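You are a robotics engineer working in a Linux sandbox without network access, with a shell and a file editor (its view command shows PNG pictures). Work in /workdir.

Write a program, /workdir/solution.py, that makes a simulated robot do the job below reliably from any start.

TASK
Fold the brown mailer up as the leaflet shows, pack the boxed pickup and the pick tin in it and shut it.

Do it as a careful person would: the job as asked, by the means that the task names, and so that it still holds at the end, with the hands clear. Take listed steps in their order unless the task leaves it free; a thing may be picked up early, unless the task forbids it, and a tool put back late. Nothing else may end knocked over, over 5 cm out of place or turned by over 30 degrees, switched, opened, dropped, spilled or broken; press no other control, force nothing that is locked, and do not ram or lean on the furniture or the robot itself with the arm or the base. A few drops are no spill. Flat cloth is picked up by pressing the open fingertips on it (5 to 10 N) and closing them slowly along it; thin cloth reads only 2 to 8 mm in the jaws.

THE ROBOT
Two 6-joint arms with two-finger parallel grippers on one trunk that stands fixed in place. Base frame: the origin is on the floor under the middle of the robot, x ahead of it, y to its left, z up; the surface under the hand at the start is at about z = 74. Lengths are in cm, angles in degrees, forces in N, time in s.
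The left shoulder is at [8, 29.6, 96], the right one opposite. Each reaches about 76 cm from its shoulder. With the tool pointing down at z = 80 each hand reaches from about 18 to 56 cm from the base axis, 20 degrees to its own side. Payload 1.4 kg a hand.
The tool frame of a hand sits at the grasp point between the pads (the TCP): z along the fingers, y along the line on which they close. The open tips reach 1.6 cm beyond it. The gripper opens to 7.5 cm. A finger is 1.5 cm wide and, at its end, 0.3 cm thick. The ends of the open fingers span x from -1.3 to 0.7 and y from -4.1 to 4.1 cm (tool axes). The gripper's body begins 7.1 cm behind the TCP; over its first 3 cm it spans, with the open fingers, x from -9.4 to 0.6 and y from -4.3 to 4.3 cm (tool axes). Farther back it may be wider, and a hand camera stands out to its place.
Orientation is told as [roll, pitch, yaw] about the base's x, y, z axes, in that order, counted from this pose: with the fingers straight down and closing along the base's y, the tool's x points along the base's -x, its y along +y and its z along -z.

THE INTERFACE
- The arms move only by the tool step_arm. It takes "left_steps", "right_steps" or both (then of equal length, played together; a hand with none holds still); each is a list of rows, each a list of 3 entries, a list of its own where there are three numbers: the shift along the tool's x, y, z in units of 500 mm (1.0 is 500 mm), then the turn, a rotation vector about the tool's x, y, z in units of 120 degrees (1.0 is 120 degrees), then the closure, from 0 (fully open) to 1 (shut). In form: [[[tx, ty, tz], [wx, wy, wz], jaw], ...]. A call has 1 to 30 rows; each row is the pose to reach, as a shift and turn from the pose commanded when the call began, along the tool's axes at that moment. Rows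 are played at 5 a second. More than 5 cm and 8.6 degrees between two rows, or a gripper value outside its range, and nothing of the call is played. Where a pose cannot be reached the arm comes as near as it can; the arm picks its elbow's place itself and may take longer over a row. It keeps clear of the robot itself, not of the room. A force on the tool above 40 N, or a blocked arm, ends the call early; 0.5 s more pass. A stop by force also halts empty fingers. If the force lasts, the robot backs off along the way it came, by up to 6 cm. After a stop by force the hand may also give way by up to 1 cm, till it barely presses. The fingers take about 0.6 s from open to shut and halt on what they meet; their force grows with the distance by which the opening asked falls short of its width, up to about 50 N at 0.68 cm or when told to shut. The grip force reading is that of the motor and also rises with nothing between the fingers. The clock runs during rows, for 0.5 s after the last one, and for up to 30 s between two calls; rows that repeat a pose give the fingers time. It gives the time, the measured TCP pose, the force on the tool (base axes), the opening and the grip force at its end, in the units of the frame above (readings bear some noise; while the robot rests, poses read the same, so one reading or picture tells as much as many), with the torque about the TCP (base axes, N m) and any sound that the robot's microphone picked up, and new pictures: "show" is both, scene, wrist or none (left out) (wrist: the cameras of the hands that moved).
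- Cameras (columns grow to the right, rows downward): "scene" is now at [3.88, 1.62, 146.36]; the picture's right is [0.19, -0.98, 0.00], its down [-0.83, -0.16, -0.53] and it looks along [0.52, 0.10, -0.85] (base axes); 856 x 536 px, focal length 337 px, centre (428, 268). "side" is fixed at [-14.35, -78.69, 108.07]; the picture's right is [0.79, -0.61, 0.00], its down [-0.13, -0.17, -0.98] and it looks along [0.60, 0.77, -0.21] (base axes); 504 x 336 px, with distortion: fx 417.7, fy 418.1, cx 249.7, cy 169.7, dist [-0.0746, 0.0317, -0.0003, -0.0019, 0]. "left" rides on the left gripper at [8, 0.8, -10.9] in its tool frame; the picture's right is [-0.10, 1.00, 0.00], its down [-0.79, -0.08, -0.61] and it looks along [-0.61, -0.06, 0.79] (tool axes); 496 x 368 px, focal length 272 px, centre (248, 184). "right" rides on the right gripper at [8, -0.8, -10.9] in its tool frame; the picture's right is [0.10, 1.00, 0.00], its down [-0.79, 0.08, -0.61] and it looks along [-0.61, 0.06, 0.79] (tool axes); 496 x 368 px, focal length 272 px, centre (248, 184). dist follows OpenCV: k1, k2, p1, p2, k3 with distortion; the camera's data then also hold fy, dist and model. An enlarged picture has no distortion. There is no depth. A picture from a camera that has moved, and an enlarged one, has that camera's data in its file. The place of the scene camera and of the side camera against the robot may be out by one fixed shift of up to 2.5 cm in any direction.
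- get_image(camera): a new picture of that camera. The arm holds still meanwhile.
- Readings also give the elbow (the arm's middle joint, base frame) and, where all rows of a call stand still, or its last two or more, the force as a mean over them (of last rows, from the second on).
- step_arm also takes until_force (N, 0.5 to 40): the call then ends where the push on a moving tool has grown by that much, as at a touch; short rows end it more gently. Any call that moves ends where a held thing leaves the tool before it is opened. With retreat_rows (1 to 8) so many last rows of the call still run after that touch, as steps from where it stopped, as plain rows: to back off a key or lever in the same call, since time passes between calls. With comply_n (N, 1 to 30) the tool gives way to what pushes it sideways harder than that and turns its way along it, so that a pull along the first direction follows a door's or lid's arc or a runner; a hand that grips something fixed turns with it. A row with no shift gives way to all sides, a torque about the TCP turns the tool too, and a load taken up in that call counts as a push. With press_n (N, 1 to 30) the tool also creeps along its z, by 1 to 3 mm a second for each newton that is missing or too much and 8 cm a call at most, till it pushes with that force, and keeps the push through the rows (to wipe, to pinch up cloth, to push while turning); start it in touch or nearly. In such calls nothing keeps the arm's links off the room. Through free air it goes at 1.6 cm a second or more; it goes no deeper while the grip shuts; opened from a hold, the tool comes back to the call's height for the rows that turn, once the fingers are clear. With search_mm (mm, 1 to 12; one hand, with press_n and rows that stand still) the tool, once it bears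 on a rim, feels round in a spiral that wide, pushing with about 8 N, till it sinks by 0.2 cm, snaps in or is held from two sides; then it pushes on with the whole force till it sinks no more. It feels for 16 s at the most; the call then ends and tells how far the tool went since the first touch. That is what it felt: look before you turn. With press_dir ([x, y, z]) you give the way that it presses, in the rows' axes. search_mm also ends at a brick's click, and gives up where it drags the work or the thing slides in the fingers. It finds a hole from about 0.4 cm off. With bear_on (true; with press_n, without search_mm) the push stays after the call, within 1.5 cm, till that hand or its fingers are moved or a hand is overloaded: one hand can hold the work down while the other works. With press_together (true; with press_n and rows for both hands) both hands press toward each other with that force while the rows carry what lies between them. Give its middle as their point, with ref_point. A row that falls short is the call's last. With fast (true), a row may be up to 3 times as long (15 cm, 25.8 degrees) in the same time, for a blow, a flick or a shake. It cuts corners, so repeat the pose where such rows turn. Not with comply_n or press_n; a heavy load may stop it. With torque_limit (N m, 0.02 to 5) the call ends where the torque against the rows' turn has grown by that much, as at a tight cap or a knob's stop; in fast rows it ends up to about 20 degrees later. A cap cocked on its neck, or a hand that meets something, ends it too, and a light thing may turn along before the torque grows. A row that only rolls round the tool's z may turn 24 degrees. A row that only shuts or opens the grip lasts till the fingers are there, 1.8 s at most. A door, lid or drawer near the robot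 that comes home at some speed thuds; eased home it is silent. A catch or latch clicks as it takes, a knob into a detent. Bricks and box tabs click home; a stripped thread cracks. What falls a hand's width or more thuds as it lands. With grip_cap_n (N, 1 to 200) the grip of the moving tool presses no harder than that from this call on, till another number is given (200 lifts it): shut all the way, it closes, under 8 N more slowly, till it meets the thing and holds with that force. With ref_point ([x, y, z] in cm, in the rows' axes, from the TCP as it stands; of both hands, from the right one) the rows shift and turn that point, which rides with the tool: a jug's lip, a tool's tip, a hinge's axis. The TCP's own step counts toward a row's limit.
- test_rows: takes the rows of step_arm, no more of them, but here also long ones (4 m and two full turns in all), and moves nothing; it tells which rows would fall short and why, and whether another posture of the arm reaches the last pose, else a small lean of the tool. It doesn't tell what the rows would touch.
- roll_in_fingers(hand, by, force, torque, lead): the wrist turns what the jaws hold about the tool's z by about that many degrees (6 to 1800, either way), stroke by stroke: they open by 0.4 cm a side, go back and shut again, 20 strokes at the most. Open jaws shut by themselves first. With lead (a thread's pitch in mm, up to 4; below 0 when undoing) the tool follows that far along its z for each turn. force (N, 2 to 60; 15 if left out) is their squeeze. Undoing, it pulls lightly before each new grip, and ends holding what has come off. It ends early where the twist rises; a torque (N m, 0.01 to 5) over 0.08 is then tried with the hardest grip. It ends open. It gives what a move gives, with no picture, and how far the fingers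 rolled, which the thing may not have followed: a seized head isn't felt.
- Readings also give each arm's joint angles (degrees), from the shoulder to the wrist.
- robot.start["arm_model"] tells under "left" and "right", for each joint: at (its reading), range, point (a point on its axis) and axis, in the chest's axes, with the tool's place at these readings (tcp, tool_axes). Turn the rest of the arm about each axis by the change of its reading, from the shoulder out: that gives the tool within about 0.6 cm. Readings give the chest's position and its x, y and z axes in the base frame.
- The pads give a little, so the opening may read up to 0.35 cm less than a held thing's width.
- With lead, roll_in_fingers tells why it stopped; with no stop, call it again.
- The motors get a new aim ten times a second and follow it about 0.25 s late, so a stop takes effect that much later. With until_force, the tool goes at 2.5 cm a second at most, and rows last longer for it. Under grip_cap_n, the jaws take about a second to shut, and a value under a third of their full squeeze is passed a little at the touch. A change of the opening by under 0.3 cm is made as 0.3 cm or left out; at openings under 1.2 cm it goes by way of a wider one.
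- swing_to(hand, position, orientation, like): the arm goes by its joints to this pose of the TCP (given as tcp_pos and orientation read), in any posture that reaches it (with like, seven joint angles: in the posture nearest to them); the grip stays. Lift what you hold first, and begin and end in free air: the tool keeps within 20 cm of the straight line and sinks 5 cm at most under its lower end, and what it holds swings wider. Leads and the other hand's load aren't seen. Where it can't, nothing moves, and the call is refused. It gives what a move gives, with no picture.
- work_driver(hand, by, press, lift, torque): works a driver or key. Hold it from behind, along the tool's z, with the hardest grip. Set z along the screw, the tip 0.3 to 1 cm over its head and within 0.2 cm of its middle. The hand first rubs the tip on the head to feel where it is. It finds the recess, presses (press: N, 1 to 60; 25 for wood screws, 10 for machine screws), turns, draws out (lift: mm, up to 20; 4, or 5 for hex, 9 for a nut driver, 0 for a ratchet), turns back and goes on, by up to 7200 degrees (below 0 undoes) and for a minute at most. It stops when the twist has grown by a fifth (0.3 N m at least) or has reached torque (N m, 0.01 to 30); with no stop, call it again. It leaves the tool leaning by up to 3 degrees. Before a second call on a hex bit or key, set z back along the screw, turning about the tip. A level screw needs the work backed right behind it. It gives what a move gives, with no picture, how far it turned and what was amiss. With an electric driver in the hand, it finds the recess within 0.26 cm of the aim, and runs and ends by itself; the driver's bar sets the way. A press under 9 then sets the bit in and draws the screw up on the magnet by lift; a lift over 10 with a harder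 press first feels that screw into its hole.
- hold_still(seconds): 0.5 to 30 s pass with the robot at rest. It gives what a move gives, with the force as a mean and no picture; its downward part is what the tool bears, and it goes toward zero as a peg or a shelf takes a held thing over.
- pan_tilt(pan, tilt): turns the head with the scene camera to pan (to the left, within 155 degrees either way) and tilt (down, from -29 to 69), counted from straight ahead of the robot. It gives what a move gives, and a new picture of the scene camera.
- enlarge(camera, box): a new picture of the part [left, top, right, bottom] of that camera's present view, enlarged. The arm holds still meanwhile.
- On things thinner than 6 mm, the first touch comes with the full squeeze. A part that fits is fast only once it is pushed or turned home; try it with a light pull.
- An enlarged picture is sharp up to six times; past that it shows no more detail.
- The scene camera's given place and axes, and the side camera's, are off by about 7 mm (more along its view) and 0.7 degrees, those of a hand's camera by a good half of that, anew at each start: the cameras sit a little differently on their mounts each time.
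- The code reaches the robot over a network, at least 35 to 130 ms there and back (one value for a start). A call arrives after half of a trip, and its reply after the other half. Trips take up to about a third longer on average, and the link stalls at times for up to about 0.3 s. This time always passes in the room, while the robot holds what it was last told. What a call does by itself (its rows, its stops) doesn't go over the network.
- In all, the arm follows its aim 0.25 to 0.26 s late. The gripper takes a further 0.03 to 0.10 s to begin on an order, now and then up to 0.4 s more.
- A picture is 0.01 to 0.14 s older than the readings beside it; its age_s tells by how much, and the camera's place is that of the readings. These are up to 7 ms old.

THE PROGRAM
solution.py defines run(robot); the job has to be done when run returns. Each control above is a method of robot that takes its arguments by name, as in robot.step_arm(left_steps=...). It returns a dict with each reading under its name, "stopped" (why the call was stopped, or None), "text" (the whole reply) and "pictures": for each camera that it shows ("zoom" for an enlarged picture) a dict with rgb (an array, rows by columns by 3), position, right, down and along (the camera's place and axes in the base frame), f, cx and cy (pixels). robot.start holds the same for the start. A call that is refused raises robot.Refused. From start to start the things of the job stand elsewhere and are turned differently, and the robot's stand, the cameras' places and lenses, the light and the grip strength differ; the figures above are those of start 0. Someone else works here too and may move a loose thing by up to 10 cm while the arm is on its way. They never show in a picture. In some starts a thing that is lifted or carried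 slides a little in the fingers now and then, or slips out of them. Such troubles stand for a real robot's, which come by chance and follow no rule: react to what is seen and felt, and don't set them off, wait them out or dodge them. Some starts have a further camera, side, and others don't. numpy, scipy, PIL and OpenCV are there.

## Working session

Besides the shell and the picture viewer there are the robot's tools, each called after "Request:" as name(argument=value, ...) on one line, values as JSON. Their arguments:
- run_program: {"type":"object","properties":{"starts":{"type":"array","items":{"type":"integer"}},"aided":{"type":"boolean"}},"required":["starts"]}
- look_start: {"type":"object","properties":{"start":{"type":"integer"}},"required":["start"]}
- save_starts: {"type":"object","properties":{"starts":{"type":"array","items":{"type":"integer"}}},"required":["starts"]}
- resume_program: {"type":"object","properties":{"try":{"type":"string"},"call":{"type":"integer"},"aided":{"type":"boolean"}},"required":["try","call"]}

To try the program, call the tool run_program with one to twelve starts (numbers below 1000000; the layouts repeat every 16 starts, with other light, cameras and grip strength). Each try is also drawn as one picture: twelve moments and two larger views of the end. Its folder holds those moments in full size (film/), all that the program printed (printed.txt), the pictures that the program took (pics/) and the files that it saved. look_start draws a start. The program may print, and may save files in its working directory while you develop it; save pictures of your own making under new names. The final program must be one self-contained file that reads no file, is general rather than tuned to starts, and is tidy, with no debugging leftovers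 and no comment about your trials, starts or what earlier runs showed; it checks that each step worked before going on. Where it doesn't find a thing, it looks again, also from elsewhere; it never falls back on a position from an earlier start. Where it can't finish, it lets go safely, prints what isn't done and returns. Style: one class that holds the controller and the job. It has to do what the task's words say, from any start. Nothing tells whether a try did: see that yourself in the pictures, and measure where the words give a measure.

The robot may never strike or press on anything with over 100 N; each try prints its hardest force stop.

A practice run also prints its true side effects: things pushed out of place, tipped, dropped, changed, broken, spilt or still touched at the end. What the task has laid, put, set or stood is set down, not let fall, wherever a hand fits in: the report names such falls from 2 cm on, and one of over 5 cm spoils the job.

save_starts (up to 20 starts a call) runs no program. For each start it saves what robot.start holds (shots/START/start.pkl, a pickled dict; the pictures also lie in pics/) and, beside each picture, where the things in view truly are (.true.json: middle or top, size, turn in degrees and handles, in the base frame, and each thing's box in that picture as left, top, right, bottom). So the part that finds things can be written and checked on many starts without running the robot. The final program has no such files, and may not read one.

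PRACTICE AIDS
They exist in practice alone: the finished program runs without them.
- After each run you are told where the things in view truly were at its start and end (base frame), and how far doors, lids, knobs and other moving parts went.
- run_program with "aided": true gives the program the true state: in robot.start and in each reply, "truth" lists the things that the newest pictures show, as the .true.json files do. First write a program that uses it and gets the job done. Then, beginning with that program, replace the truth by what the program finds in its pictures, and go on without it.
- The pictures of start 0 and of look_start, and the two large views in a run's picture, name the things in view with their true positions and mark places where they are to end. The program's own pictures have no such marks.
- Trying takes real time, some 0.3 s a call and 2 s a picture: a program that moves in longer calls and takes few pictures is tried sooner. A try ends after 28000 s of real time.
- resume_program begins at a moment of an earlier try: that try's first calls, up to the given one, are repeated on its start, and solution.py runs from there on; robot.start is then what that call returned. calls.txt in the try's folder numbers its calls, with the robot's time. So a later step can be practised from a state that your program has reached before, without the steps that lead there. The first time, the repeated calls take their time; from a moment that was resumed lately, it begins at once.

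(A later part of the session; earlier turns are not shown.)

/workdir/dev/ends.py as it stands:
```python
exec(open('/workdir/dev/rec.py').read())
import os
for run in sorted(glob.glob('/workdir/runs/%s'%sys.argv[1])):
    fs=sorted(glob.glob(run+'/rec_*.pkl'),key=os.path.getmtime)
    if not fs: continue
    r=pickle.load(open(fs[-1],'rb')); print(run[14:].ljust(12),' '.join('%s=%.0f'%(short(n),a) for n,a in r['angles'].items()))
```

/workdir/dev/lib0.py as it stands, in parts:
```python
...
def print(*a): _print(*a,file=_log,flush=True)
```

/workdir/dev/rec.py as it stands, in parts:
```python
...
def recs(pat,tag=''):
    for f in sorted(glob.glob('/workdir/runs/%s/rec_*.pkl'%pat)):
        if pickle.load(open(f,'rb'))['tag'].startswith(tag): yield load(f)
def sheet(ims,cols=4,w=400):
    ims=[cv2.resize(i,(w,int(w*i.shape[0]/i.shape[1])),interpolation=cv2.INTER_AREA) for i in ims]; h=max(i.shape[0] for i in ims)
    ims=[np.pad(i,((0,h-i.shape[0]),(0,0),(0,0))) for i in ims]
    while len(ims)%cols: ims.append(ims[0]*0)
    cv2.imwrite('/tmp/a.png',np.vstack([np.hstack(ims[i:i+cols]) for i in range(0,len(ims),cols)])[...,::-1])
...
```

Request:
run_program(starts=[22,32,33,34,35,36,37,39], aided=true)

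```text
start 22: the program ran to its end; ended at 1119 s after 601 calls; force stops 0; side effects: none; picture: runs/120_start22/film.png
truly, at the start (base frame, cm): brown mailer middle [34.3, -7.1, 74.1], turned -124.0 degrees; boxed pickup middle [59.0, 22.6, 75.3], turned -107.0 degrees; brown mailer inside top [34.6, -7.3, 74.3], turned -124.0 degrees; pick tin middle [31.5, -38.5, 74.8], turned -53.0 degrees; brown mailer right lid wing middle [43.1, -26.2, 74.1], turned to 0.0 degrees (shut 90.0, open 0.0); brown mailer right back ear middle [35.2, -21.7, 74.1], turned to 0.0 degrees (shut 90.0, open 0.0); brown mailer right wall top middle [25.0, -20.8, 74.1], turned to 0.0 degrees (shut 90.0, open 0.0); brown mailer right outer wall middle [27.1, -17.7, 74.1], turned to -0.0 degrees (shut 90.0, open 0.0); brown mailer right inner wall middle [22.9, -23.9, 74.1], turned to 0.0 degrees (shut 90.0, open 0.0); brown mailer lid middle [49.2, -17.3, 74.1], turned to -0.0 degrees (shut 90.0, open 0.0); brown mailer back wall middle [41.8, -12.3, 74.1], turned to -0.0 degrees (shut 90.0, open 0.0); brown mailer tuck flap middle [56.3, -22.1, 74.1], turned to -0.0 degrees (shut 90.0, open 0.0); brown mailer right front ear middle [20.4, -11.6, 74.1], turned to -0.0 degrees (shut 90.0, open 0.0); brown mailer left lid wing middle [55.3, -8.4, 74.1], turned to 0.0 degrees (shut 90.0, open 0.0); brown mailer left back ear middle [48.2, -2.6, 74.1], turned to 0.0 degrees (shut 90.0, open 0.0); brown mailer front wall middle [26.8, -2.0, 74.1], turned to 0.0 degrees (shut 90.0, open 0.0)
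truly, at the end (base frame, cm): brown mailer middle [38.8, -0.1, 74.1], turned -87.0 degrees; boxed pickup middle [38.8, 3.2, 75.6], turned 3.0 degrees; brown mailer inside top [39.2, -0.1, 74.3], turned -87.0 degrees; pick tin middle [38.6, -3.7, 75.1], turned 7.0 degrees; brown mailer left wall top middle [38.4, 8.9, 81.1], turned to 89.4 degrees (shut 90.0, open 0.0); brown mailer right wall top middle [39.2, -9.2, 81.1], turned to 90.0 degrees (shut 90.0, open 0.0); brown mailer right front ear middle [36.0, -9.3, 77.5], turned to 89.5 degrees (shut 90.0, open 0.0); brown mailer left outer wall middle [38.4, 9.2, 77.6], turned to 89.6 degrees (shut 90.0, open 0.0); brown mailer right outer wall middle [39.2, -9.5, 77.6], turned to 89.6 degrees (shut 90.0, open 0.0); brown mailer left front ear middle [35.2, 8.7, 77.5], turned to 89.5 degrees (shut 90.0, open 0.0); brown mailer left inner wall middle [38.4, 8.5, 77.7], turned to 90.0 degrees (shut 90.0, open 0.0); brown mailer right inner wall middle [39.2, -8.8, 77.7], turned to 89.4 degrees (shut 90.0, open 0.0); brown mailer left back ear middle [41.5, 9.0, 77.4], turned to 89.5 degrees (shut 90.0, open 0.0); brown mailer right lid wing middle [39.3, -7.8, 78.3], turned to 101.0 degrees (shut 90.0, open 0.0); brown mailer left lid wing middle [38.6, 7.5, 78.4], turned to 102.8 degrees (shut 90.0, open 0.0); brown mailer right back ear middle [42.3, -9.0, 77.4], turned to 89.5 degrees (shut 90.0, open 0.0)
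truly, parts that move: brown mailer right lid wing turns from 90 (shut) to 0 (open) degrees: 0 at the start, -23 to 169.3 on the way, 101 at the end; brown mailer right back ear turns from 90 (shut) to 0 (open) degrees: 0 at the start, -66.6 to 161.7 on the way, 89.5 at the end; brown mailer right wall top turns from 90 (shut) to 0 (open) degrees: 0 at the start, 0 to 99.4 on the way, 90 at the end; brown mailer right outer wall turns from 90 (shut) to 0 (open) degrees: -0 at the start, -0 to 90.4 on the way, 89.6 at the end; brown mailer right inner wall turns from 90 (shut) to 0 (open) degrees: 0 at the start, 0 to 109.1 on the way, 89.4 at the end; brown mailer lid turns from 90 (shut) to 0 (open) degrees: -0 at the start, -3.6 to 91.5 on the way, 91.2 at the end; brown mailer back wall turns from 90 (shut) to 0 (open) degrees: -0 at the start, -0 to 158.7 on the way, 91 at the end; brown mailer tuck flap turns from 90 (shut) to 0 (open) degrees: -0 at the start, -0 to 133.9 on the way, 88.4 at the end

start 32: the program ran to its end; ended at 1022 s after 568 calls; force stops 0; side effects: none; picture: runs/120_start32/film.png
truly, at the start (base frame, cm): brown mailer middle [43.5, 11.0, 74.1], turned -123.0 degrees; boxed pickup middle [33.7, 43.6, 75.3], turned 75.0 degrees; brown mailer inside top [43.9, 10.8, 74.3], turned -123.0 degrees; pick tin middle [49.4, -27.7, 74.8], turned 23.0 degrees; brown mailer front wall middle [35.9, 16.0, 74.1], turned to 0.0 degrees (shut 90.0, open 0.0); brown mailer left front ear middle [42.4, 25.6, 74.1], turned to -0.0 degrees (shut 90.0, open 0.0); brown mailer right front ear middle [29.7, 6.4, 74.1], turned to -0.0 degrees (shut 90.0, open 0.0); brown mailer left outer wall middle [50.6, 21.7, 74.1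], turned to -0.0 degrees (shut 90.0, open 0.0); brown mailer left wall top middle [52.6, 24.9, 74.1], turned to 0.0 degrees (shut 90.0, open 0.0); brown mailer right outer wall middle [36.5, 0.4, 74.1], turned to -0.0 degrees (shut 90.0, open 0.0); brown mailer left inner wall middle [54.7, 28.0, 74.1], turned to 0.0 degrees (shut 90.0, open 0.0); brown mailer back wall middle [51.1, 6.0, 74.1], turned to -0.0 degrees (shut 90.0, open 0.0); brown mailer right wall top middle [34.4, -2.8, 74.1], turned to 0.0 degrees (shut 90.0, open 0.0); brown mailer left back ear middle [57.3, 15.7, 74.1], turned to 0.0 degrees (shut 90.0, open 0.0); brown mailer right back ear middle [44.7, -3.5, 74.1], turned to 0.0 degrees (shut 90.0, open 0.0); brown mailer right inner wall middle [32.4, -5.9, 74.1], turned to 0.0 degrees (shut 90.0, open 0.0)
truly, at the end (base frame, cm): brown mailer middle [40.2, -0.6, 74.1], turned -91.0 degrees; boxed pickup middle [40.4, 3.0, 75.6], turned 0.0 degrees; brown mailer inside top [40.6, -0.6, 74.3], turned -91.0 degrees; pick tin middle [40.4, -3.8, 75.1], turned 19.0 degrees; brown mailer right wall top middle [40.1, -9.6, 81.0], turned to 90.5 degrees (shut 90.0, open 0.0); brown mailer left wall top middle [40.3, 8.5, 81.1], turned to 90.1 degrees (shut 90.0, open 0.0); brown mailer right outer wall middle [40.1, -9.9, 77.6], turned to 89.6 degrees (shut 90.0, open 0.0); brown mailer right front ear middle [36.9, -9.5, 77.5], turned to 89.5 degrees (shut 90.0, open 0.0); brown mailer left outer wall middle [40.3, 8.8, 77.6], turned to 89.6 degrees (shut 90.0, open 0.0); brown mailer right inner wall middle [40.1, -9.2, 77.6], turned to 88.9 degrees (shut 90.0, open 0.0); brown mailer left front ear middle [37.1, 8.5, 77.5], turned to 89.5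 degrees (shut 90.0, open 0.0); brown mailer right lid wing middle [40.2, -8.4, 78.3], turned to 98.7 degrees (shut 90.0, open 0.0); brown mailer right back ear middle [43.1, -9.6, 77.4], turned to 89.5 degrees (shut 90.0, open 0.0); brown mailer left inner wall middle [40.3, 8.1, 77.7], turned to 89.3 degrees (shut 90.0, open 0.0); brown mailer left lid wing middle [40.4, 7.2, 78.3], turned to 99.3 degrees (shut 90.0, open 0.0); brown mailer left back ear middle [43.4, 8.4, 77.4], turned to 89.5 degrees (shut 90.0, open 0.0)
truly, parts that move: brown mailer front wall turns from 90 (shut) to 0 (open) degrees: 0 at the start, 0 to 158.3 on the way, 89.3 at the end; brown mailer left front ear turns from 90 (shut) to 0 (open) degrees: -0 at the start, -69.1 to 157.8 on the way, 89.5 at the end; brown mailer right front ear turns from 90 (shut) to 0 (open) degrees: -0 at the start, -69.1 to 156.9 on the way, 89.5 at the end; brown mailer left outer wall turns from 90 (shut) to 0 (open) degrees: -0 at the start, -0.7 to 90.3 on the way, 89.6 at the end; brown mailer left wall top turns from 90 (shut) to 0 (open) degrees: 0 at the start, -0.4 to 99.3 on the way, 90.1 at the end; brown mailer right outer wall turns from 90 (shut) to 0 (open) degrees: -0 at the start, -0 to 90.4 on the way, 89.6 at the end; brown mailer left inner wall turns from 90 (shut) to 0 (open) degrees: 0 at the start, 0 to 108.9 on the way, 89.3 at the end; brown mailer back wall turns from 90 (shut) to 0 (open) degrees: -0 at the start, -0.1 to 158.5 on the way, 91.1 at the end

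start 33: the program ran to its end; ended at 1187 s after 708 calls; force stops 0; side effects: none; picture: runs/120_start33/film.png
truly, at the start (base frame, cm): brown mailer middle [40.9, 5.4, 74.1], turned 106.0 degrees; boxed pickup middle [60.8, 30.8, 75.3], turned 137.0 degrees; brown mailer inside top [40.5, 5.2, 74.3], turned 106.0 degrees; pick tin middle [42.8, -31.2, 74.8], turned 137.0 degrees; brown mailer left lid wing middle [26.7, -10.1, 74.1], turned to 0.0 degrees (shut 90.0, open 0.0); brown mailer left back ear middle [35.6, -8.2, 74.1], turned to 0.0 degrees (shut 90.0, open 0.0); brown mailer lid middle [23.6, 0.2, 74.1], turned to -0.0 degrees (shut 90.0, open 0.0); brown mailer left outer wall middle [44.5, -6.9, 74.1], turned to -0.0 degrees (shut 90.0, open 0.0); brown mailer back wall middle [32.2, 2.8, 74.1], turned to -0.0 degrees (shut 90.0, open 0.0); brown mailer left wall top middle [45.6, -10.6, 74.1], turned to 0.0 degrees (shut 90.0, open 0.0); brown mailer left inner wall middle [46.6, -14.1, 74.1], turned to 0.0 degrees (shut 90.0, open 0.0); brown mailer tuck flap middle [15.4, -2.2, 74.1], turned to -0.0 degrees (shut 90.0, open 0.0); brown mailer left front ear middle [52.8, -3.2, 74.1], turned to -0.0 degrees (shut 90.0, open 0.0); brown mailer right lid wing middle [20.6, 10.6, 74.1], turned to -0.0 degrees (shut 90.0, open 0.0); brown mailer right back ear middle [29.0, 13.9, 74.1], turned to -0.0 degrees (shut 90.0, open 0.0); brown mailer right inner wall middle [35.2, 24.8, 74.1], turned to -0.0 degrees (shut 90.0, open 0.0)
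truly, at the end (base frame, cm): brown mailer middle [40.6, -0.3, 74.1], turned -89.0 degrees; boxed pickup middle [40.7, 3.0, 75.6], turned -179.0 degrees; brown mailer inside top [41.0, -0.3, 74.3], turned -89.0 degrees; pick tin middle [40.7, -3.6, 75.1], turned 140.0 degrees; brown mailer left wall top middle [40.4, 8.7, 81.1], turned to 89.4 degrees (shut 90.0, open 0.0); brown mailer right wall top middle [40.7, -9.3, 81.1], turned to 90.3 degrees (shut 90.0, open 0.0); brown mailer left outer wall middle [40.4, 9.0, 77.6], turned to 89.6 degrees (shut 90.0, open 0.0); brown mailer right outer wall middle [40.7, -9.7, 77.6], turned to 89.6 degrees (shut 90.0, open 0.0); brown mailer left front ear middle [37.2, 8.7, 77.5], turned to 89.5 degrees (shut 90.0, open 0.0); brown mailer right front ear middle [37.5, -9.4, 77.5], turned to 89.5 degrees (shut 90.0, open 0.0); brown mailer left inner wall middle [40.4, 8.3, 77.7], turned to 90.0 degrees (shut 90.0, open 0.0); brown mailer right inner wall middle [40.7, -8.9, 77.7], turned to 89.1 degrees (shut 90.0, open 0.0); brown mailer left lid wing middle [40.6, 7.6, 78.3], turned to 97.1 degrees (shut 90.0, open 0.0); brown mailer left back ear middle [43.5, 8.8, 77.4], turned to 89.5 degrees (shut 90.0, open 0.0); brown mailer right lid wing middle [40.8, -8.2, 78.3], turned to 97.3 degrees (shut 90.0, open 0.0); brown mailer right back ear middle [43.8, -9.3, 77.4], turned to 89.5 degrees (shut 90.0, open 0.0)
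truly, parts that move: brown mailer left lid wing turns from 90 (shut) to 0 (open) degrees: 0 at the start, -22.8 to 162.7 on the way, 97.1 at the end; brown mailer left back ear turns from 90 (shut) to 0 (open) degrees: 0 at the start, -69.3 to 160 on the way, 89.5 at the end; brown mailer lid turns from 90 (shut) to 0 (open) degrees: -0 at the start, -5.6 to 91.3 on the way, 91.3 at the end; brown mailer left outer wall turns from 90 (shut) to 0 (open) degrees: -0 at the start, -0 to 90.4 on the way, 89.6 at the end; brown mailer back wall turns from 90 (shut) to 0 (open) degrees: -0 at the start, -0.3 to 159.6 on the way, 91.1 at the end; brown mailer left wall top turns from 90 (shut) to 0 (open) degrees: 0 at the start, 0 to 99.4 on the way, 89.4 at the end; brown mailer left inner wall turns from 90 (shut) to 0 (open) degrees: 0 at the start, 0 to 109.4 on the way, 90 at the end; brown mailer tuck flap turns from 90 (shut) to 0 (open) degrees: -0 at the start, -0 to 125.5 on the way, 88.3 at the end

start 34: the program ran to its end; ended at 1079 s after 596 calls; force stops 0; side effects: none; picture: runs/120_start34/film.png
truly, at the start (base frame, cm): brown mailer middle [35.8, 3.0, 74.1], turned -119.0 degrees; boxed pickup middle [45.0, 36.7, 75.3], turned -80.0 degrees; brown mailer inside top [36.1, 2.8, 74.3], turned -119.0 degrees; pick tin middle [34.5, -25.9, 74.8], turned -159.0 degrees; brown mailer right outer wall middle [29.5, -8.2, 74.1], turned to -0.0 degrees (shut 90.0, open 0.0); brown mailer right front ear middle [22.3, -2.7, 74.1], turned to -0.0 degrees (shut 90.0, open 0.0); brown mailer right wall top middle [27.6, -11.5, 74.1], turned to 0.0 degrees (shut 90.0, open 0.0); brown mailer right inner wall middle [25.8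, -14.7, 74.1], turned to 0.0 degrees (shut 90.0, open 0.0); brown mailer front wall middle [27.9, 7.4, 74.1], turned to 0.0 degrees (shut 90.0, open 0.0); brown mailer right back ear middle [37.9, -11.5, 74.1], turned to 0.0 degrees (shut 90.0, open 0.0); brown mailer back wall middle [43.7, -1.5, 74.1], turned to -0.0 degrees (shut 90.0, open 0.0); brown mailer right lid wing middle [46.2, -15.3, 74.1], turned to 0.0 degrees (shut 90.0, open 0.0); brown mailer left front ear middle [33.6, 17.4, 74.1], turned to -0.0 degrees (shut 90.0, open 0.0); brown mailer left outer wall middle [42.1, 14.1, 74.1], turned to -0.0 degrees (shut 90.0, open 0.0); brown mailer lid middle [51.5, -5.9, 74.1], turned to -0.0 degrees (shut 90.0, open 0.0); brown mailer left back ear middle [49.2, 8.6, 74.1], turned to 0.0 degrees (shut 90.0, open 0.0)
truly, at the end (base frame, cm): brown mailer middle [38.7, -0.9, 74.1], turned -92.0 degrees; boxed pickup middle [38.8, 2.6, 75.6], turned -1.0 degrees; brown mailer inside top [39.1, -0.9, 74.3], turned -92.0 degrees; pick tin middle [39.1, -4.2, 75.1], turned 151.0 degrees; brown mailer right wall top middle [38.5, -9.9, 81.1], turned to 89.6 degrees (shut 90.0, open 0.0); brown mailer left wall top middle [39.0, 8.1, 81.0], turned to 90.8 degrees (shut 90.0, open 0.0); brown mailer right outer wall middle [38.5, -10.3, 77.6], turned to 89.6 degrees (shut 90.0, open 0.0); brown mailer right front ear middle [35.3, -9.8, 77.5], turned to 89.5 degrees (shut 90.0, open 0.0); brown mailer left outer wall middle [39.0, 8.4, 77.6], turned to 89.6 degrees (shut 90.0, open 0.0); brown mailer left front ear middle [35.8, 8.2, 77.5], turned to 89.5 degrees (shut 90.0, open 0.0); brown mailer right inner wall middle [38.5, -9.6, 77.7], turned to 89.8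 degrees (shut 90.0, open 0.0); brown mailer left inner wall middle [39.0, 7.7, 77.6], turned to 88.6 degrees (shut 90.0, open 0.0); brown mailer right lid wing middle [38.7, -8.8, 78.3], turned to 97.3 degrees (shut 90.0, open 0.0); brown mailer right back ear middle [41.5, -10.0, 77.4], turned to 89.5 degrees (shut 90.0, open 0.0); brown mailer left lid wing middle [39.1, 6.7, 78.3], turned to 102.8 degrees (shut 90.0, open 0.0); brown mailer left back ear middle [42.1, 8.0, 77.4], turned to 89.5 degrees (shut 90.0, open 0.0)
truly, parts that move: brown mailer right outer wall turns from 90 (shut) to 0 (open) degrees: -0 at the start, -0 to 90.4 on the way, 89.6 at the end; brown mailer right front ear turns from 90 (shut) to 0 (open) degrees: -0 at the start, -65.1 to 156.3 on the way, 89.5 at the end; brown mailer right wall top turns from 90 (shut) to 0 (open) degrees: 0 at the start, -0.3 to 99.4 on the way, 89.6 at the end; brown mailer right inner wall turns from 90 (shut) to 0 (open) degrees: 0 at the start, -0.1 to 109.1 on the way, 89.8 at the end; brown mailer front wall turns from 90 (shut) to 0 (open) degrees: 0 at the start, 0 to 157.1 on the way, 89.4 at the end; brown mailer right back ear turns from 90 (shut) to 0 (open) degrees: 0 at the start, -52.8 to 156.5 on the way, 89.5 at the end; brown mailer back wall turns from 90 (shut) to 0 (open) degrees: -0 at the start, -0.1 to 154.6 on the way, 91 at the end; brown mailer right lid wing turns from 90 (shut) to 0 (open) degrees: 0 at the start, -22.7 to 163.3 on the way, 97.3 at the end

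start 35: the program ran to its end; ended at 1115 s after 643 calls; force stops 0; side effects: none; picture: runs/120_start35/film.png
truly, at the start (base frame, cm): brown mailer middle [41.4, -0.9, 74.1], turned 144.0 degrees; boxed pickup middle [34.7, 31.3, 75.3], turned 119.0 degrees; brown mailer inside top [41.2, -1.2, 74.3], turned 144.0 degrees; pick tin middle [52.1, -25.8, 74.8], turned -124.0 degrees; brown mailer right wall top middle [28.0, 8.9, 74.1], turned to 0.0 degrees (shut 90.0, open 0.0); brown mailer right outer wall middle [31.0, 6.6, 74.1], turned to -0.0 degrees (shut 90.0, open 0.0); brown mailer right inner wall middle [25.0, 11.1, 74.1], turned to 0.0 degrees (shut 90.0, open 0.0); brown mailer right front ear middle [37.4, 13.1, 74.1], turned to -0.0 degrees (shut 90.0, open 0.0); brown mailer right back ear middle [26.8, -1.4, 74.1], turned to 0.0 degrees (shut 90.0, open 0.0); brown mailer front wall middle [46.7, 6.4, 74.1], turned to 0.0 degrees (shut 90.0, open 0.0); brown mailer back wall middle [36.0, -8.3, 74.1], turned to -0.0 degrees (shut 90.0, open 0.0); brown mailer right lid wing middle [22.1, -9.1, 74.1], turned to 0.0 degrees (shut 90.0, open 0.0); brown mailer tuck flap middle [25.7, -22.4, 74.1], turned to -0.0 degrees (shut 90.0, open 0.0); brown mailer lid middle [30.8, -15.5, 74.1], turned to -0.0 degrees (shut 90.0, open 0.0); brown mailer left lid wing middle [39.5, -21.8, 74.1], turned to 0.0 degrees (shut 90.0, open 0.0); brown mailer left front ear middle [56.0, -0.4, 74.1], turned to -0.0 degrees (shut 90.0, open 0.0)
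truly, at the end (base frame, cm): brown mailer middle [39.5, 0.2, 74.1], turned -89.0 degrees; boxed pickup middle [39.6, 3.6, 75.6], turned -178.0 degrees; brown mailer inside top [39.9, 0.2, 74.3], turned -89.0 degrees; pick tin middle [39.4, -3.1, 75.1], turned -129.0 degrees; brown mailer left wall top middle [39.4, 9.2, 81.1], turned to 90.4 degrees (shut 90.0, open 0.0); brown mailer right wall top middle [39.7, -8.8, 81.1], turned to 89.8 degrees (shut 90.0, open 0.0); brown mailer left outer wall middle [39.4, 9.5, 77.6], turned to 89.6 degrees (shut 90.0, open 0.0); brown mailer right outer wall middle [39.7, -9.2, 77.6], turned to 89.6 degrees (shut 90.0, open 0.0); brown mailer right front ear middle [36.6, -8.9, 77.5], turned to 89.5 degrees (shut 90.0, open 0.0); brown mailer left front ear middle [36.2, 9.1, 77.5], turned to 89.5 degrees (shut 90.0, open 0.0); brown mailer left inner wall middle [39.4, 8.8, 77.7], turned to 89.0 degrees (shut 90.0, open 0.0); brown mailer right inner wall middle [39.7, -8.5, 77.7], turned to 89.6 degrees (shut 90.0, open 0.0); brown mailer right lid wing middle [39.8, -7.6, 78.3], turned to 99.0 degrees (shut 90.0, open 0.0); brown mailer left back ear middle [42.4, 9.2, 77.4], turned to 89.5 degrees (shut 90.0, open 0.0); brown mailer left lid wing middle [39.5, 7.9, 78.3], turned to 101.3 degrees (shut 90.0, open 0.0); brown mailer lid middle [39.6, 0.2, 80.8], turned to 91.3 degrees (shut 90.0, open 0.0)
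truly, parts that move: brown mailer right wall top turns from 90 (shut) to 0 (open) degrees: 0 at the start, 0 to 99.4 on the way, 89.8 at the end; brown mailer right outer wall turns from 90 (shut) to 0 (open) degrees: -0 at the start, -0 to 90.4 on the way, 89.6 at the end; brown mailer right inner wall turns from 90 (shut) to 0 (open) degrees: 0 at the start, 0 to 109.4 on the way, 89.6 at the end; brown mailer right front ear turns from 90 (shut) to 0 (open) degrees: -0 at the start, -72.1 to 154 on the way, 89.5 at the end; brown mailer right back ear turns from 90 (shut) to 0 (open) degrees: 0 at the start, -55.2 to 157 on the way, 89.5 at the end; brown mailer front wall turns from 90 (shut) to 0 (open) degrees: 0 at the start, 0 to 159.2 on the way, 89.3 at the end; brown mailer back wall turns from 90 (shut) to 0 (open) degrees: -0 at the start, -0.3 to 155.3 on the way, 91.1 at the end; brown mailer right lid wing turns from 90 (shut) to 0 (open) degrees: 0 at the start, -22.8 to 166 on the way, 99 at the end

start 36: the program ran to its end; ended at 1162 s after 645 calls; force stops 0; side effects: none; picture: runs/120_start36/film.png
truly, at the start (base frame, cm): brown mailer middle [35.8, -19.8, 74.1], turned 153.0 degrees; boxed pickup middle [36.8, 29.0, 75.3], turned 112.0 degrees; brown mailer inside top [35.7, -20.1, 74.3], turned 153.0 degrees; pick tin middle [49.5, -46.8, 74.8], turned -29.0 degrees; brown mailer tuck flap middle [23.9, -43.5, 74.1], turned to -0.0 degrees (shut 90.0, open 0.0); brown mailer left lid wing middle [37.4, -40.7, 74.1], turned to 0.0 degrees (shut 90.0, open 0.0); brown mailer lid middle [27.7, -35.9, 74.1], turned to -0.0 degrees (shut 90.0, open 0.0); brown mailer right lid wing middle [18.1, -31.0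, 74.1], turned to 0.0 degrees (shut 90.0, open 0.0); brown mailer left back ear middle [42.1, -32.9, 74.1], turned to 0.0 degrees (shut 90.0, open 0.0); brown mailer back wall middle [31.8, -27.9, 74.1], turned to -0.0 degrees (shut 90.0, open 0.0); brown mailer right back ear middle [21.5, -22.6, 74.1], turned to -0.0 degrees (shut 90.0, open 0.0)
truly, at the end (base frame, cm): brown mailer middle [39.2, -0.6, 74.1], turned -89.0 degrees; boxed pickup middle [38.9, 2.7, 75.6], turned -180.0 degrees; brown mailer inside top [39.6, -0.6, 74.3], turned -89.0 degrees; pick tin middle [39.1, -3.9, 75.1], turned 3.0 degrees; brown mailer left wall top middle [39.1, 8.4, 81.0], turned to 91.0 degrees (shut 90.0, open 0.0); brown mailer right wall top middle [39.3, -9.6, 81.1], turned to 88.6 degrees (shut 90.0, open 0.0); brown mailer left outer wall middle [39.0, 8.7, 77.6], turned to 89.6 degrees (shut 90.0, open 0.0); brown mailer left front ear middle [35.9, 8.4, 77.5], turned to 89.5 degrees (shut 90.0, open 0.0); brown mailer right outer wall middle [39.3, -10.0, 77.6], turned to 89.6 degrees (shut 90.0, open 0.0); brown mailer right front ear middle [36.1, -9.7, 77.5], turned to 89.5 degrees (shut 90.0, open 0.0); brown mailer left inner wall middle [39.1, 8.0, 77.6], turned to 88.4 degrees (shut 90.0, open 0.0); brown mailer right inner wall middle [39.3, -9.2, 77.7], turned to 90.8 degrees (shut 90.0, open 0.0); brown mailer left back ear middle [42.1, 8.4, 77.4], turned to 89.5 degrees (shut 90.0, open 0.0); brown mailer left lid wing middle [39.2, 7.0, 78.3], turned to 102.8 degrees (shut 90.0, open 0.0); brown mailer right lid wing middle [39.4, -8.4, 78.3], turned to 99.2 degrees (shut 90.0, open 0.0); brown mailer lid middle [39.2, -0.6, 80.8], turned to 91.4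 degrees (shut 90.0, open 0.0)
truly, parts that move: brown mailer tuck flap turns from 90 (shut) to 0 (open) degrees: -0 at the start, -0 to 129.5 on the way, 88.3 at the end; brown mailer left lid wing turns from 90 (shut) to 0 (open) degrees: 0 at the start, -3 to 172 on the way, 102.8 at the end; brown mailer lid turns from 90 (shut) to 0 (open) degrees: -0 at the start, -2.8 to 91.4 on the way, 91.4 at the end; brown mailer right lid wing turns from 90 (shut) to 0 (open) degrees: 0 at the start, -22.9 to 166.4 on the way, 99.2 at the end; brown mailer left back ear turns from 90 (shut) to 0 (open) degrees: 0 at the start, -56.1 to 151.8 on the way, 89.5 at the end; brown mailer back wall turns from 90 (shut) to 0 (open) degrees: -0 at the start, -0.1 to 155.5 on the way, 91 at the end; brown mailer right back ear turns from 90 (shut) to 0 (open) degrees: -0 at the start, -56.1 to 155.6 on the way, 89.5 at the end; brown mailer left outer wall turns from 90 (shut) to 0 (open) degrees: -0 at the start, -0.7 to 90.4 on the way, 89.6 at the end

start 37: the program ran to its end; ended at 1064 s after 605 calls; force stops 0; side effects: none; picture: runs/120_start37/film.png
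truly, at the start (base frame, cm): brown mailer middle [45.9, -4.2, 74.1], turned -112.0 degrees; boxed pickup middle [37.8, 30.5, 75.3], turned 118.0 degrees; brown mailer inside top [46.3, -4.3, 74.3], turned -112.0 degrees; pick tin middle [44.9, -31.8, 74.8], turned 54.0 degrees; brown mailer left front ear middle [41.8, 9.8, 74.1], turned to -0.0 degrees (shut 90.0, open 0.0); brown mailer front wall middle [37.5, -0.8, 74.1], turned to 0.0 degrees (shut 90.0, open 0.0); brown mailer left outer wall middle [50.6, 7.7, 74.1], turned to -0.0 degrees (shut 90.0, open 0.0); brown mailer right front ear middle [33.3, -11.5, 74.1], turned to -0.0 degrees (shut 90.0, open 0.0); brown mailer left wall top middle [52.0, 11.2, 74.1], turned to 0.0 degrees (shut 90.0, open 0.0); brown mailer left inner wall middle [53.4, 14.7, 74.1], turned to 0.0 degrees (shut 90.0, open 0.0); brown mailer right outer wall middle [41.1, -16.1, 74.1], turned to -0.0 degrees (shut 90.0, open 0.0); brown mailer left back ear middle [58.5, 3.2, 74.1], turned to 0.0 degrees (shut 90.0, open 0.0); brown mailer back wall middle [54.4, -7.6, 74.1], turned to -0.0 degrees (shut 90.0, open 0.0); brown mailer right wall top middle [39.7, -19.6, 74.1], turned to 0.0 degrees (shut 90.0, open 0.0); brown mailer right back ear middle [49.9, -18.2, 74.1], turned to 0.0 degrees (shut 90.0, open 0.0); brown mailer right inner wall middle [38.4, -23.0, 74.1], turned to 0.0 degrees (shut 90.0, open 0.0)
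truly, at the end (base frame, cm): brown mailer middle [38.5, -0.3, 74.1], turned -91.0 degrees; boxed pickup middle [38.6, 3.1, 75.6], turned 179.0 degrees; brown mailer inside top [38.9, -0.3, 74.3], turned -91.0 degrees; pick tin middle [38.3, -3.7, 75.1], turned 48.0 degrees; brown mailer right wall top middle [38.4, -9.3, 81.1], turned to 89.7 degrees (shut 90.0, open 0.0); brown mailer left wall top middle [38.7, 8.7, 81.1], turned to 89.7 degrees (shut 90.0, open 0.0); brown mailer right outer wall middle [38.4, -9.7, 77.6], turned to 89.6 degrees (shut 90.0, open 0.0); brown mailer left outer wall middle [38.7, 9.0, 77.6], turned to 89.6 degrees (shut 90.0, open 0.0); brown mailer right front ear middle [35.2, -9.3, 77.5], turned to 89.5 degrees (shut 90.0, open 0.0); brown mailer left front ear middle [35.5, 8.7, 77.5], turned to 89.5 degrees (shut 90.0, open 0.0); brown mailer right inner wall middle [38.4, -9.0, 77.7], turned to 89.7 degrees (shut 90.0, open 0.0); brown mailer left inner wall middle [38.7, 8.3, 77.7], turned to 89.7 degrees (shut 90.0, open 0.0); brown mailer right lid wing middle [38.5, -8.2, 78.3], turned to 97.7 degrees (shut 90.0, open 0.0); brown mailer right back ear middle [41.4, -9.4, 77.4], turned to 89.5 degrees (shut 90.0, open 0.0); brown mailer left lid wing middle [38.8, 7.5, 78.3], turned to 98.9 degrees (shut 90.0, open 0.0); brown mailer left back ear middle [41.7, 8.6, 77.4], turned to 89.5 degrees (shut 90.0, open 0.0)
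truly, parts that move: brown mailer left front ear turns from 90 (shut) to 0 (open) degrees: -0 at the start, -60.5 to 159.7 on the way, 89.5 at the end; brown mailer front wall turns from 90 (shut) to 0 (open) degrees: 0 at the start, 0 to 155.6 on the way, 89.3 at the end; brown mailer left outer wall turns from 90 (shut) to 0 (open) degrees: -0 at the start, -2.1 to 90.4 on the way, 89.6 at the end; brown mailer right front ear turns from 90 (shut) to 0 (open) degrees: -0 at the start, -60.5 to 152.3 on the way, 89.5 at the end; brown mailer left wall top turns from 90 (shut) to 0 (open) degrees: 0 at the start, -0.4 to 99.3 on the way, 89.7 at the end; brown mailer left inner wall turns from 90 (shut) to 0 (open) degrees: 0 at the start, 0 to 110.5 on the way, 89.7 at the end; brown mailer right outer wall turns from 90 (shut) to 0 (open) degrees: -0 at the start, -0 to 90.3 on the way, 89.6 at the end; brown mailer left back ear turns from 90 (shut) to 0 (open) degrees: 0 at the start, -69.7 to 151.9 on the way, 89.5 at the end

start 39: the program ran to its end; ended at 1113 s after 614 calls; force stops 0; side effects: none; picture: runs/120_start39/film.png
truly, at the start (base frame, cm): brown mailer middle [26.5, -15.5, 74.1], turned -92.0 degrees; boxed pickup middle [43.0, 15.1, 75.3], turned 26.0 degrees; brown mailer inside top [26.9, -15.5, 74.3], turned -92.0 degrees; pick tin middle [44.8, -45.2, 74.8], turned -157.0 degrees; brown mailer right back ear middle [35.0, -27.3, 74.1], turned to 0.0 degrees (shut 90.0, open 0.0); brown mailer right lid wing middle [44.1, -27.0, 74.1], turned to 0.0 degrees (shut 90.0, open 0.0); brown mailer right wall top middle [25.8, -32.0, 74.1], turned to 0.0 degrees (shut 90.0, open 0.0); brown mailer right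 inner wall middle [25.7, -35.7, 74.1], turned to 0.0 degrees (shut 90.0, open 0.0); brown mailer right outer wall middle [26.0, -28.2, 74.1], turned to -0.0 degrees (shut 90.0, open 0.0); brown mailer back wall middle [35.6, -15.8, 74.1], turned to -0.0 degrees (shut 90.0, open 0.0); brown mailer lid middle [44.5, -16.2, 74.1], turned to -0.0 degrees (shut 90.0, open 0.0); brown mailer right front ear middle [17.1, -26.6, 74.1], turned to -0.0 degrees (shut 90.0, open 0.0); brown mailer tuck flap middle [53.1, -16.6, 74.1], turned to -0.0 degrees (shut 90.0, open 0.0); brown mailer front wall middle [17.4, -15.1, 74.1], turned to 0.0 degrees (shut 90.0, open 0.0); brown mailer left back ear middle [35.9, -4.3, 74.1], turned to 0.0 degrees (shut 90.0, open 0.0); brown mailer left lid wing middle [45.0, -5.5, 74.1], turned to 0.0 degrees (shut 90.0, open 0.0)
truly, at the end (base frame, cm): brown mailer middle [38.9, -0.6, 74.1], turned -90.0 degrees; boxed pickup middle [38.8, 3.1, 75.6], turned 0.0 degrees; brown mailer inside top [39.3, -0.6, 74.3], turned -90.0 degrees; pick tin middle [38.6, -3.9, 75.1], turned -136.0 degrees; brown mailer right wall top middle [39.0, -9.6, 81.1], turned to 90.0 degrees (shut 90.0, open 0.0); brown mailer left wall top middle [38.9, 8.4, 81.1], turned to 89.7 degrees (shut 90.0, open 0.0); brown mailer right outer wall middle [39.0, -10.0, 77.6], turned to 89.6 degrees (shut 90.0, open 0.0); brown mailer right front ear middle [35.8, -9.6, 77.5], turned to 89.5 degrees (shut 90.0, open 0.0); brown mailer left outer wall middle [38.9, 8.8, 77.6], turned to 89.6 degrees (shut 90.0, open 0.0); brown mailer left front ear middle [35.7, 8.4, 77.5], turned to 89.5 degrees (shut 90.0, open 0.0); brown mailer right inner wall middle [39.0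, -9.2, 77.7], turned to 89.4 degrees (shut 90.0, open 0.0); brown mailer right lid wing middle [39.1, -8.4, 78.3], turned to 98.3 degrees (shut 90.0, open 0.0); brown mailer left inner wall middle [38.9, 8.0, 77.7], turned to 89.7 degrees (shut 90.0, open 0.0); brown mailer right back ear middle [42.1, -9.6, 77.4], turned to 89.5 degrees (shut 90.0, open 0.0); brown mailer left lid wing middle [39.0, 7.2, 78.3], turned to 98.0 degrees (shut 90.0, open 0.0); brown mailer left back ear middle [41.9, 8.4, 77.4], turned to 89.5 degrees (shut 90.0, open 0.0)
truly, parts that move: brown mailer right back ear turns from 90 (shut) to 0 (open) degrees: 0 at the start, -49.4 to 149.1 on the way, 89.5 at the end; brown mailer right lid wing turns from 90 (shut) to 0 (open) degrees: 0 at the start, -1.2 to 164.7 on the way, 98.3 at the end; brown mailer right wall top turns from 90 (shut) to 0 (open) degrees: 0 at the start, -0.4 to 98.3 on the way, 90 at the end; brown mailer right inner wall turns from 90 (shut) to 0 (open) degrees: 0 at the start, 0 to 109.7 on the way, 89.4 at the end; brown mailer right outer wall turns from 90 (shut) to 0 (open) degrees: -0 at the start, -1.2 to 90.3 on the way, 89.6 at the end; brown mailer back wall turns from 90 (shut) to 0 (open) degrees: -0 at the start, -0.1 to 153.6 on the way, 91.1 at the end; brown mailer lid turns from 90 (shut) to 0 (open) degrees: -0 at the start, -3.9 to 91.3 on the way, 91.3 at the end; brown mailer right front ear turns from 90 (shut) to 0 (open) degrees: -0 at the start, -65.1 to 155.5 on the way, 89.5 at the end
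```

```bash
cd /workdir; dev/b 8; python3 dev/ends.py '120*'
```

```text
== runs/120_start22
plan 1 1:32.5,0 2:39.5,0
  item 1 [-0.6  0.4  0. ]
  item -1 [ 1.1 -0.6 -0.5]
fold_tuckR 551 (39.4 0.0 -87)  fit [0.9 0.4 0. ]  tuck=77
shut_lidR 601 (38.8 -0.1 -87)    lid=94 tuck=90
END 601 [[38.6, -3.7, 75.1], [38.8, 3.2, 75.6]]
== runs/120_start32
plan 1 1:36.5,0 2:39.5,0
fold_sideL 444 (39.9 0.0 -90) err 0.4 -0.1 -0.4   Lo=89 Lt=86/90! Li=94/89!
fold_tuckR 519 (40.4 -0.4 -90)    tuck=71
shut_lidR 568 (40.2 -0.6 -91)    lid=101 tuck=87
END 568 [[40.4, -3.8, 75.1], [40.4, 3.0, 75.6]]
== runs/120_start33
plan -1 1:32.5,-12 2:39.5,0 9:38.5,-2 10:39.5,-8 11:39.5,0
fold_tuckR 658 (39.8 -0.4 -90)    tuck=71
shut_lidR 708 (40.6 -0.3 -89)    lid=105 tuck=90
END 708 [[40.7, -3.6, 75.1], [40.7, 3.0, 75.6]]
== runs/120_start34
plan 1 1:32.5,0 2:39.5,0
fold_tuckR 546 (39.1 -0.7 -90)    tuck=75
shut_lidR 596 (38.7 -0.9 -92)    lid=91 tuck=85
END 596 [[39.1, -4.2, 75.1], [38.8, 2.6, 75.6]]
== runs/120_start35
plan 1 1:32,-4 2:39.5,0 9:39,0 10:39.5,0
fold_tuckR 594 (39.3 0.2 -89)  fit [0.9 0.4 0. ]  tuck=73
shut_lidR 643 (39.5 0.2 -89)    lid=93 tuck=84
END 643 [[39.4, -3.1, 75.1], [39.6, 3.6, 75.6]]
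== runs/120_start36
plan 1 1:32.5,0 2:39.5,0
  item -1 [ 0.7 -0.  -0.4]
fold_tuckR 596 (39.5 -0.5 -89)    tuck=74
shut_lidR 645 (39.2 -0.6 -89)    lid=95/91! tuck=90
END 645 [[39.1, -3.9, 75.1], [38.9, 2.7, 75.6]]
== runs/120_start37
plan 1 1:38,0 2:39.5,0
  STOP 457 pack:1457 stopped in row 17 (right hand): the held thing left the tool; the comm
  upset stopped in row 17 (right hand): the held thing left the tool; the commanded pose is now the measured one w 4.28 7.5
packR 489 (37.3 0.9 -86)
fold_tuckR 556 (38.5 -0.3 -91)    tuck=71
shut_lidR 605 (38.5 -0.3 -91)    lid=95 tuck=87
END 605 [[38.3, -3.7, 75.1], [38.6, 3.1, 75.6]]
== runs/120_start39
plan -1 1:31.5,0 2:39.5,0 9:38.5,12 10:39.5,0
fold_tuckR 564 (38.8 -0.6 -90)    tuck=71
shut_lidR 614 (38.9 -0.6 -90)    lid=93 tuck=90
END 614 [[38.6, -3.9, 75.1], [38.8, 3.1, 75.6]]
120_start22  front=89 back=91 lid=91 tuck=88 Rfe=90 Rbe=90 Rw=101 Ro=90 Rt=90 Ri=89 Lfe=90 Lbe=90 Lw=103 Lo=90 Lt=89 Li=90
120_start32  front=89 back=91 lid=91 tuck=88 Rfe=90 Rbe=90 Rw=99 Ro=90 Rt=90 Ri=89 Lfe=90 Lbe=90 Lw=99 Lo=90 Lt=90 Li=89
120_start33  front=89 back=91 lid=91 tuck=88 Rfe=90 Rbe=90 Rw=97 Ro=90 Rt=90 Ri=89 Lfe=90 Lbe=90 Lw=97 Lo=90 Lt=89 Li=90
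120_start34  front=89 back=91 lid=91 tuck=88 Rfe=90 Rbe=90 Rw=97 Ro=90 Rt=90 Ri=90 Lfe=90 Lbe=90 Lw=103 Lo=90 Lt=91 Li=89
120_start35  front=89 back=91 lid=91 tuck=88 Rfe=90 Rbe=90 Rw=99 Ro=90 Rt=90 Ri=90 Lfe=90 Lbe=90 Lw=101 Lo=90 Lt=90 Li=89
120_start36  front=89 back=91 lid=91 tuck=88 Rfe=90 Rbe=90 Rw=99 Ro=90 Rt=89 Ri=91 Lfe=90 Lbe=90 Lw=103 Lo=90 Lt=91 Li=88
120_start37  front=89 back=91 lid=91 tuck=88 Rfe=90 Rbe=90 Rw=98 Ro=90 Rt=90 Ri=90 Lfe=90 Lbe=90 Lw=99 Lo=90 Lt=90 Li=90
120_start39  front=89 back=91 lid=91 tuck=88 Rfe=90 Rbe=90 Rw=98 Ro=90 Rt=90 Ri=89 Lfe=90 Lbe=90 Lw=98 Lo=90 Lt=90 Li=90
```

```bash
cd /workdir; sed -n '/fold_sideL/,$p' runs/120_start37/log.txt | cut -c1-200; cat runs/120_start37/printed.txt; cat > /tmp/s9.py <<'E'
exec(open('/workdir/dev/rec.py').read())
ims=[]
for d,r in recs('120_start37',''):
    if r['tag'].startswith(('look packR','item1')): print(r['file'][-6:],r['tag'],r['T']['pick tin']['centre'],r['T']['brown mailer']['centre']); ims.append(r['views'][0]['rgb'])
sheet(ims[-6:],3,400)
E
python3 /tmp/s9.py
```

```text
fold_sideL 446 (37.5 1.2 -87)    Lo=90 Lt=86/90! Li=94/90!
  STOP 457 pack:1457 stopped in row 17 (right hand): the held thing left the tool; the comm
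  upset stopped in row 17 (right hand): the held thing left the tool; the commanded pose is now the measured one w 4.28 7.5
packR 466 (37.5 1.2 -87)   
packR 489 (37.3 0.9 -86)   
slide_box 509 (38.3 0.1 -90)   
packL 530 (38.3 0.2 -90)   
fold_tuckR 556 (38.5 -0.3 -91)    tuck=71
fold_wingR 573 (38.5 -0.3 -91)    Rw=104/98!
fold_wingL 590 (38.6 -0.3 -91)    Lw=104/99!
shut_lidR 605 (38.5 -0.3 -91)    lid=95 tuck=87
END 605 [[38.3, -3.7, 75.1], [38.6, 3.1, 75.6]]
02.pkl item1 [44.9, -31.8, 74.8] [45.9, -4.2, 74.1]
23.pkl item1 [41.2, -42.5, 74.8] [37.5, 1.2, 74.1]
24.pkl look packR [36.3, -18.7, 74.8] [37.5, 1.2, 74.1]
25.pkl item1 [36.3, -18.7, 74.8] [37.5, 1.2, 74.1]
26.pkl look packR [37.2, -2.3, 75.1] [37.3, 0.9, 74.1]
```

View /tmp/a.png

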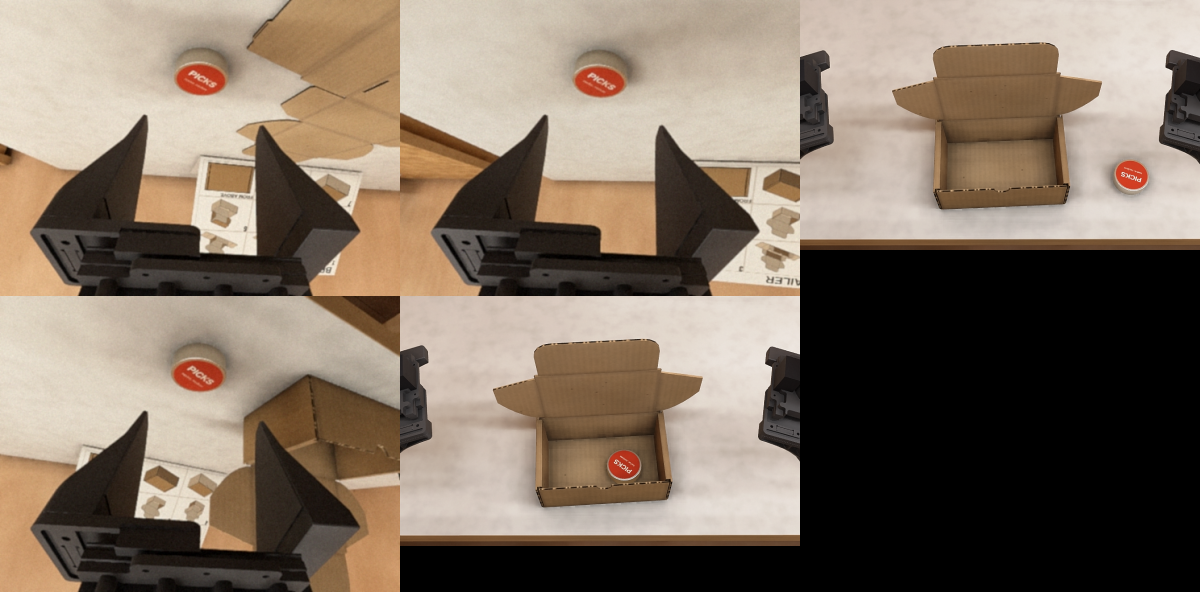

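```bash
cd /workdir; grep -ho "fit \[[^]]*\]" runs/1[012]*/log.txt | sort | uniq -c | sort -k3 | head -12; cat src/* > /tmp/final.py; python3 -m pyflakes /tmp/final.py 2>&1 | head; python3 - <<'E'
import re,ast
s=open('/tmp/final.py').read(); t=ast.parse(s)
names=set()
for n in ast.walk(t):
    if isinstance(n,ast.FunctionDef): names.add(n.name)
for n in t.body:
    if isinstance(n,ast.Assign):
        for x in ast.walk(n.targets[0]):
            if isinstance(x,ast.Name): names.add(x.id)
print([n for n in names if len(re.findall(r'\b'+n+r'\b',s))<2])
for f in ast.walk(t):
    if isinstance(f,ast.FunctionDef):
        st={x.id for x in ast.walk(f) if isinstance(x,ast.Name) and isinstance(x.ctx,ast.Store)}|{a.arg for a in f.args.args}
        ld={x.id for x in ast.walk(f) if isinstance(x,ast.Name) and isinstance(x.ctx,ast.Load)}
        if st-ld-{'_','self'}: print(f.name,st-ld-{'_'})
L=[len(l) for l in s.split('\n')]; print(len(L),[sum(l>k for l in L) for k in (110,120,130,140)])
E
```

```text
      2 fit [0. 0. 0.]
      1 fit [0.7 0.4 0. ]
      2 fit [0.7 0.5 0. ]
      1 fit [0.8 0.3 0. ]
     14 fit [0.8 0.4 0. ]
      2 fit [0.8 0.5 0. ]
      1 fit [0.9 0.3 0. ]
      5 fit [0.9 0.4 0. ]
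      3 fit [0.9 0.5 0. ]
      1 fit [0.9 0.6 0. ]
python3.13: No module named pyflakes
['true_tip', 'run', '__init__']
outline_samples {'name'}
1637 [122, 61, 17, 4]
```

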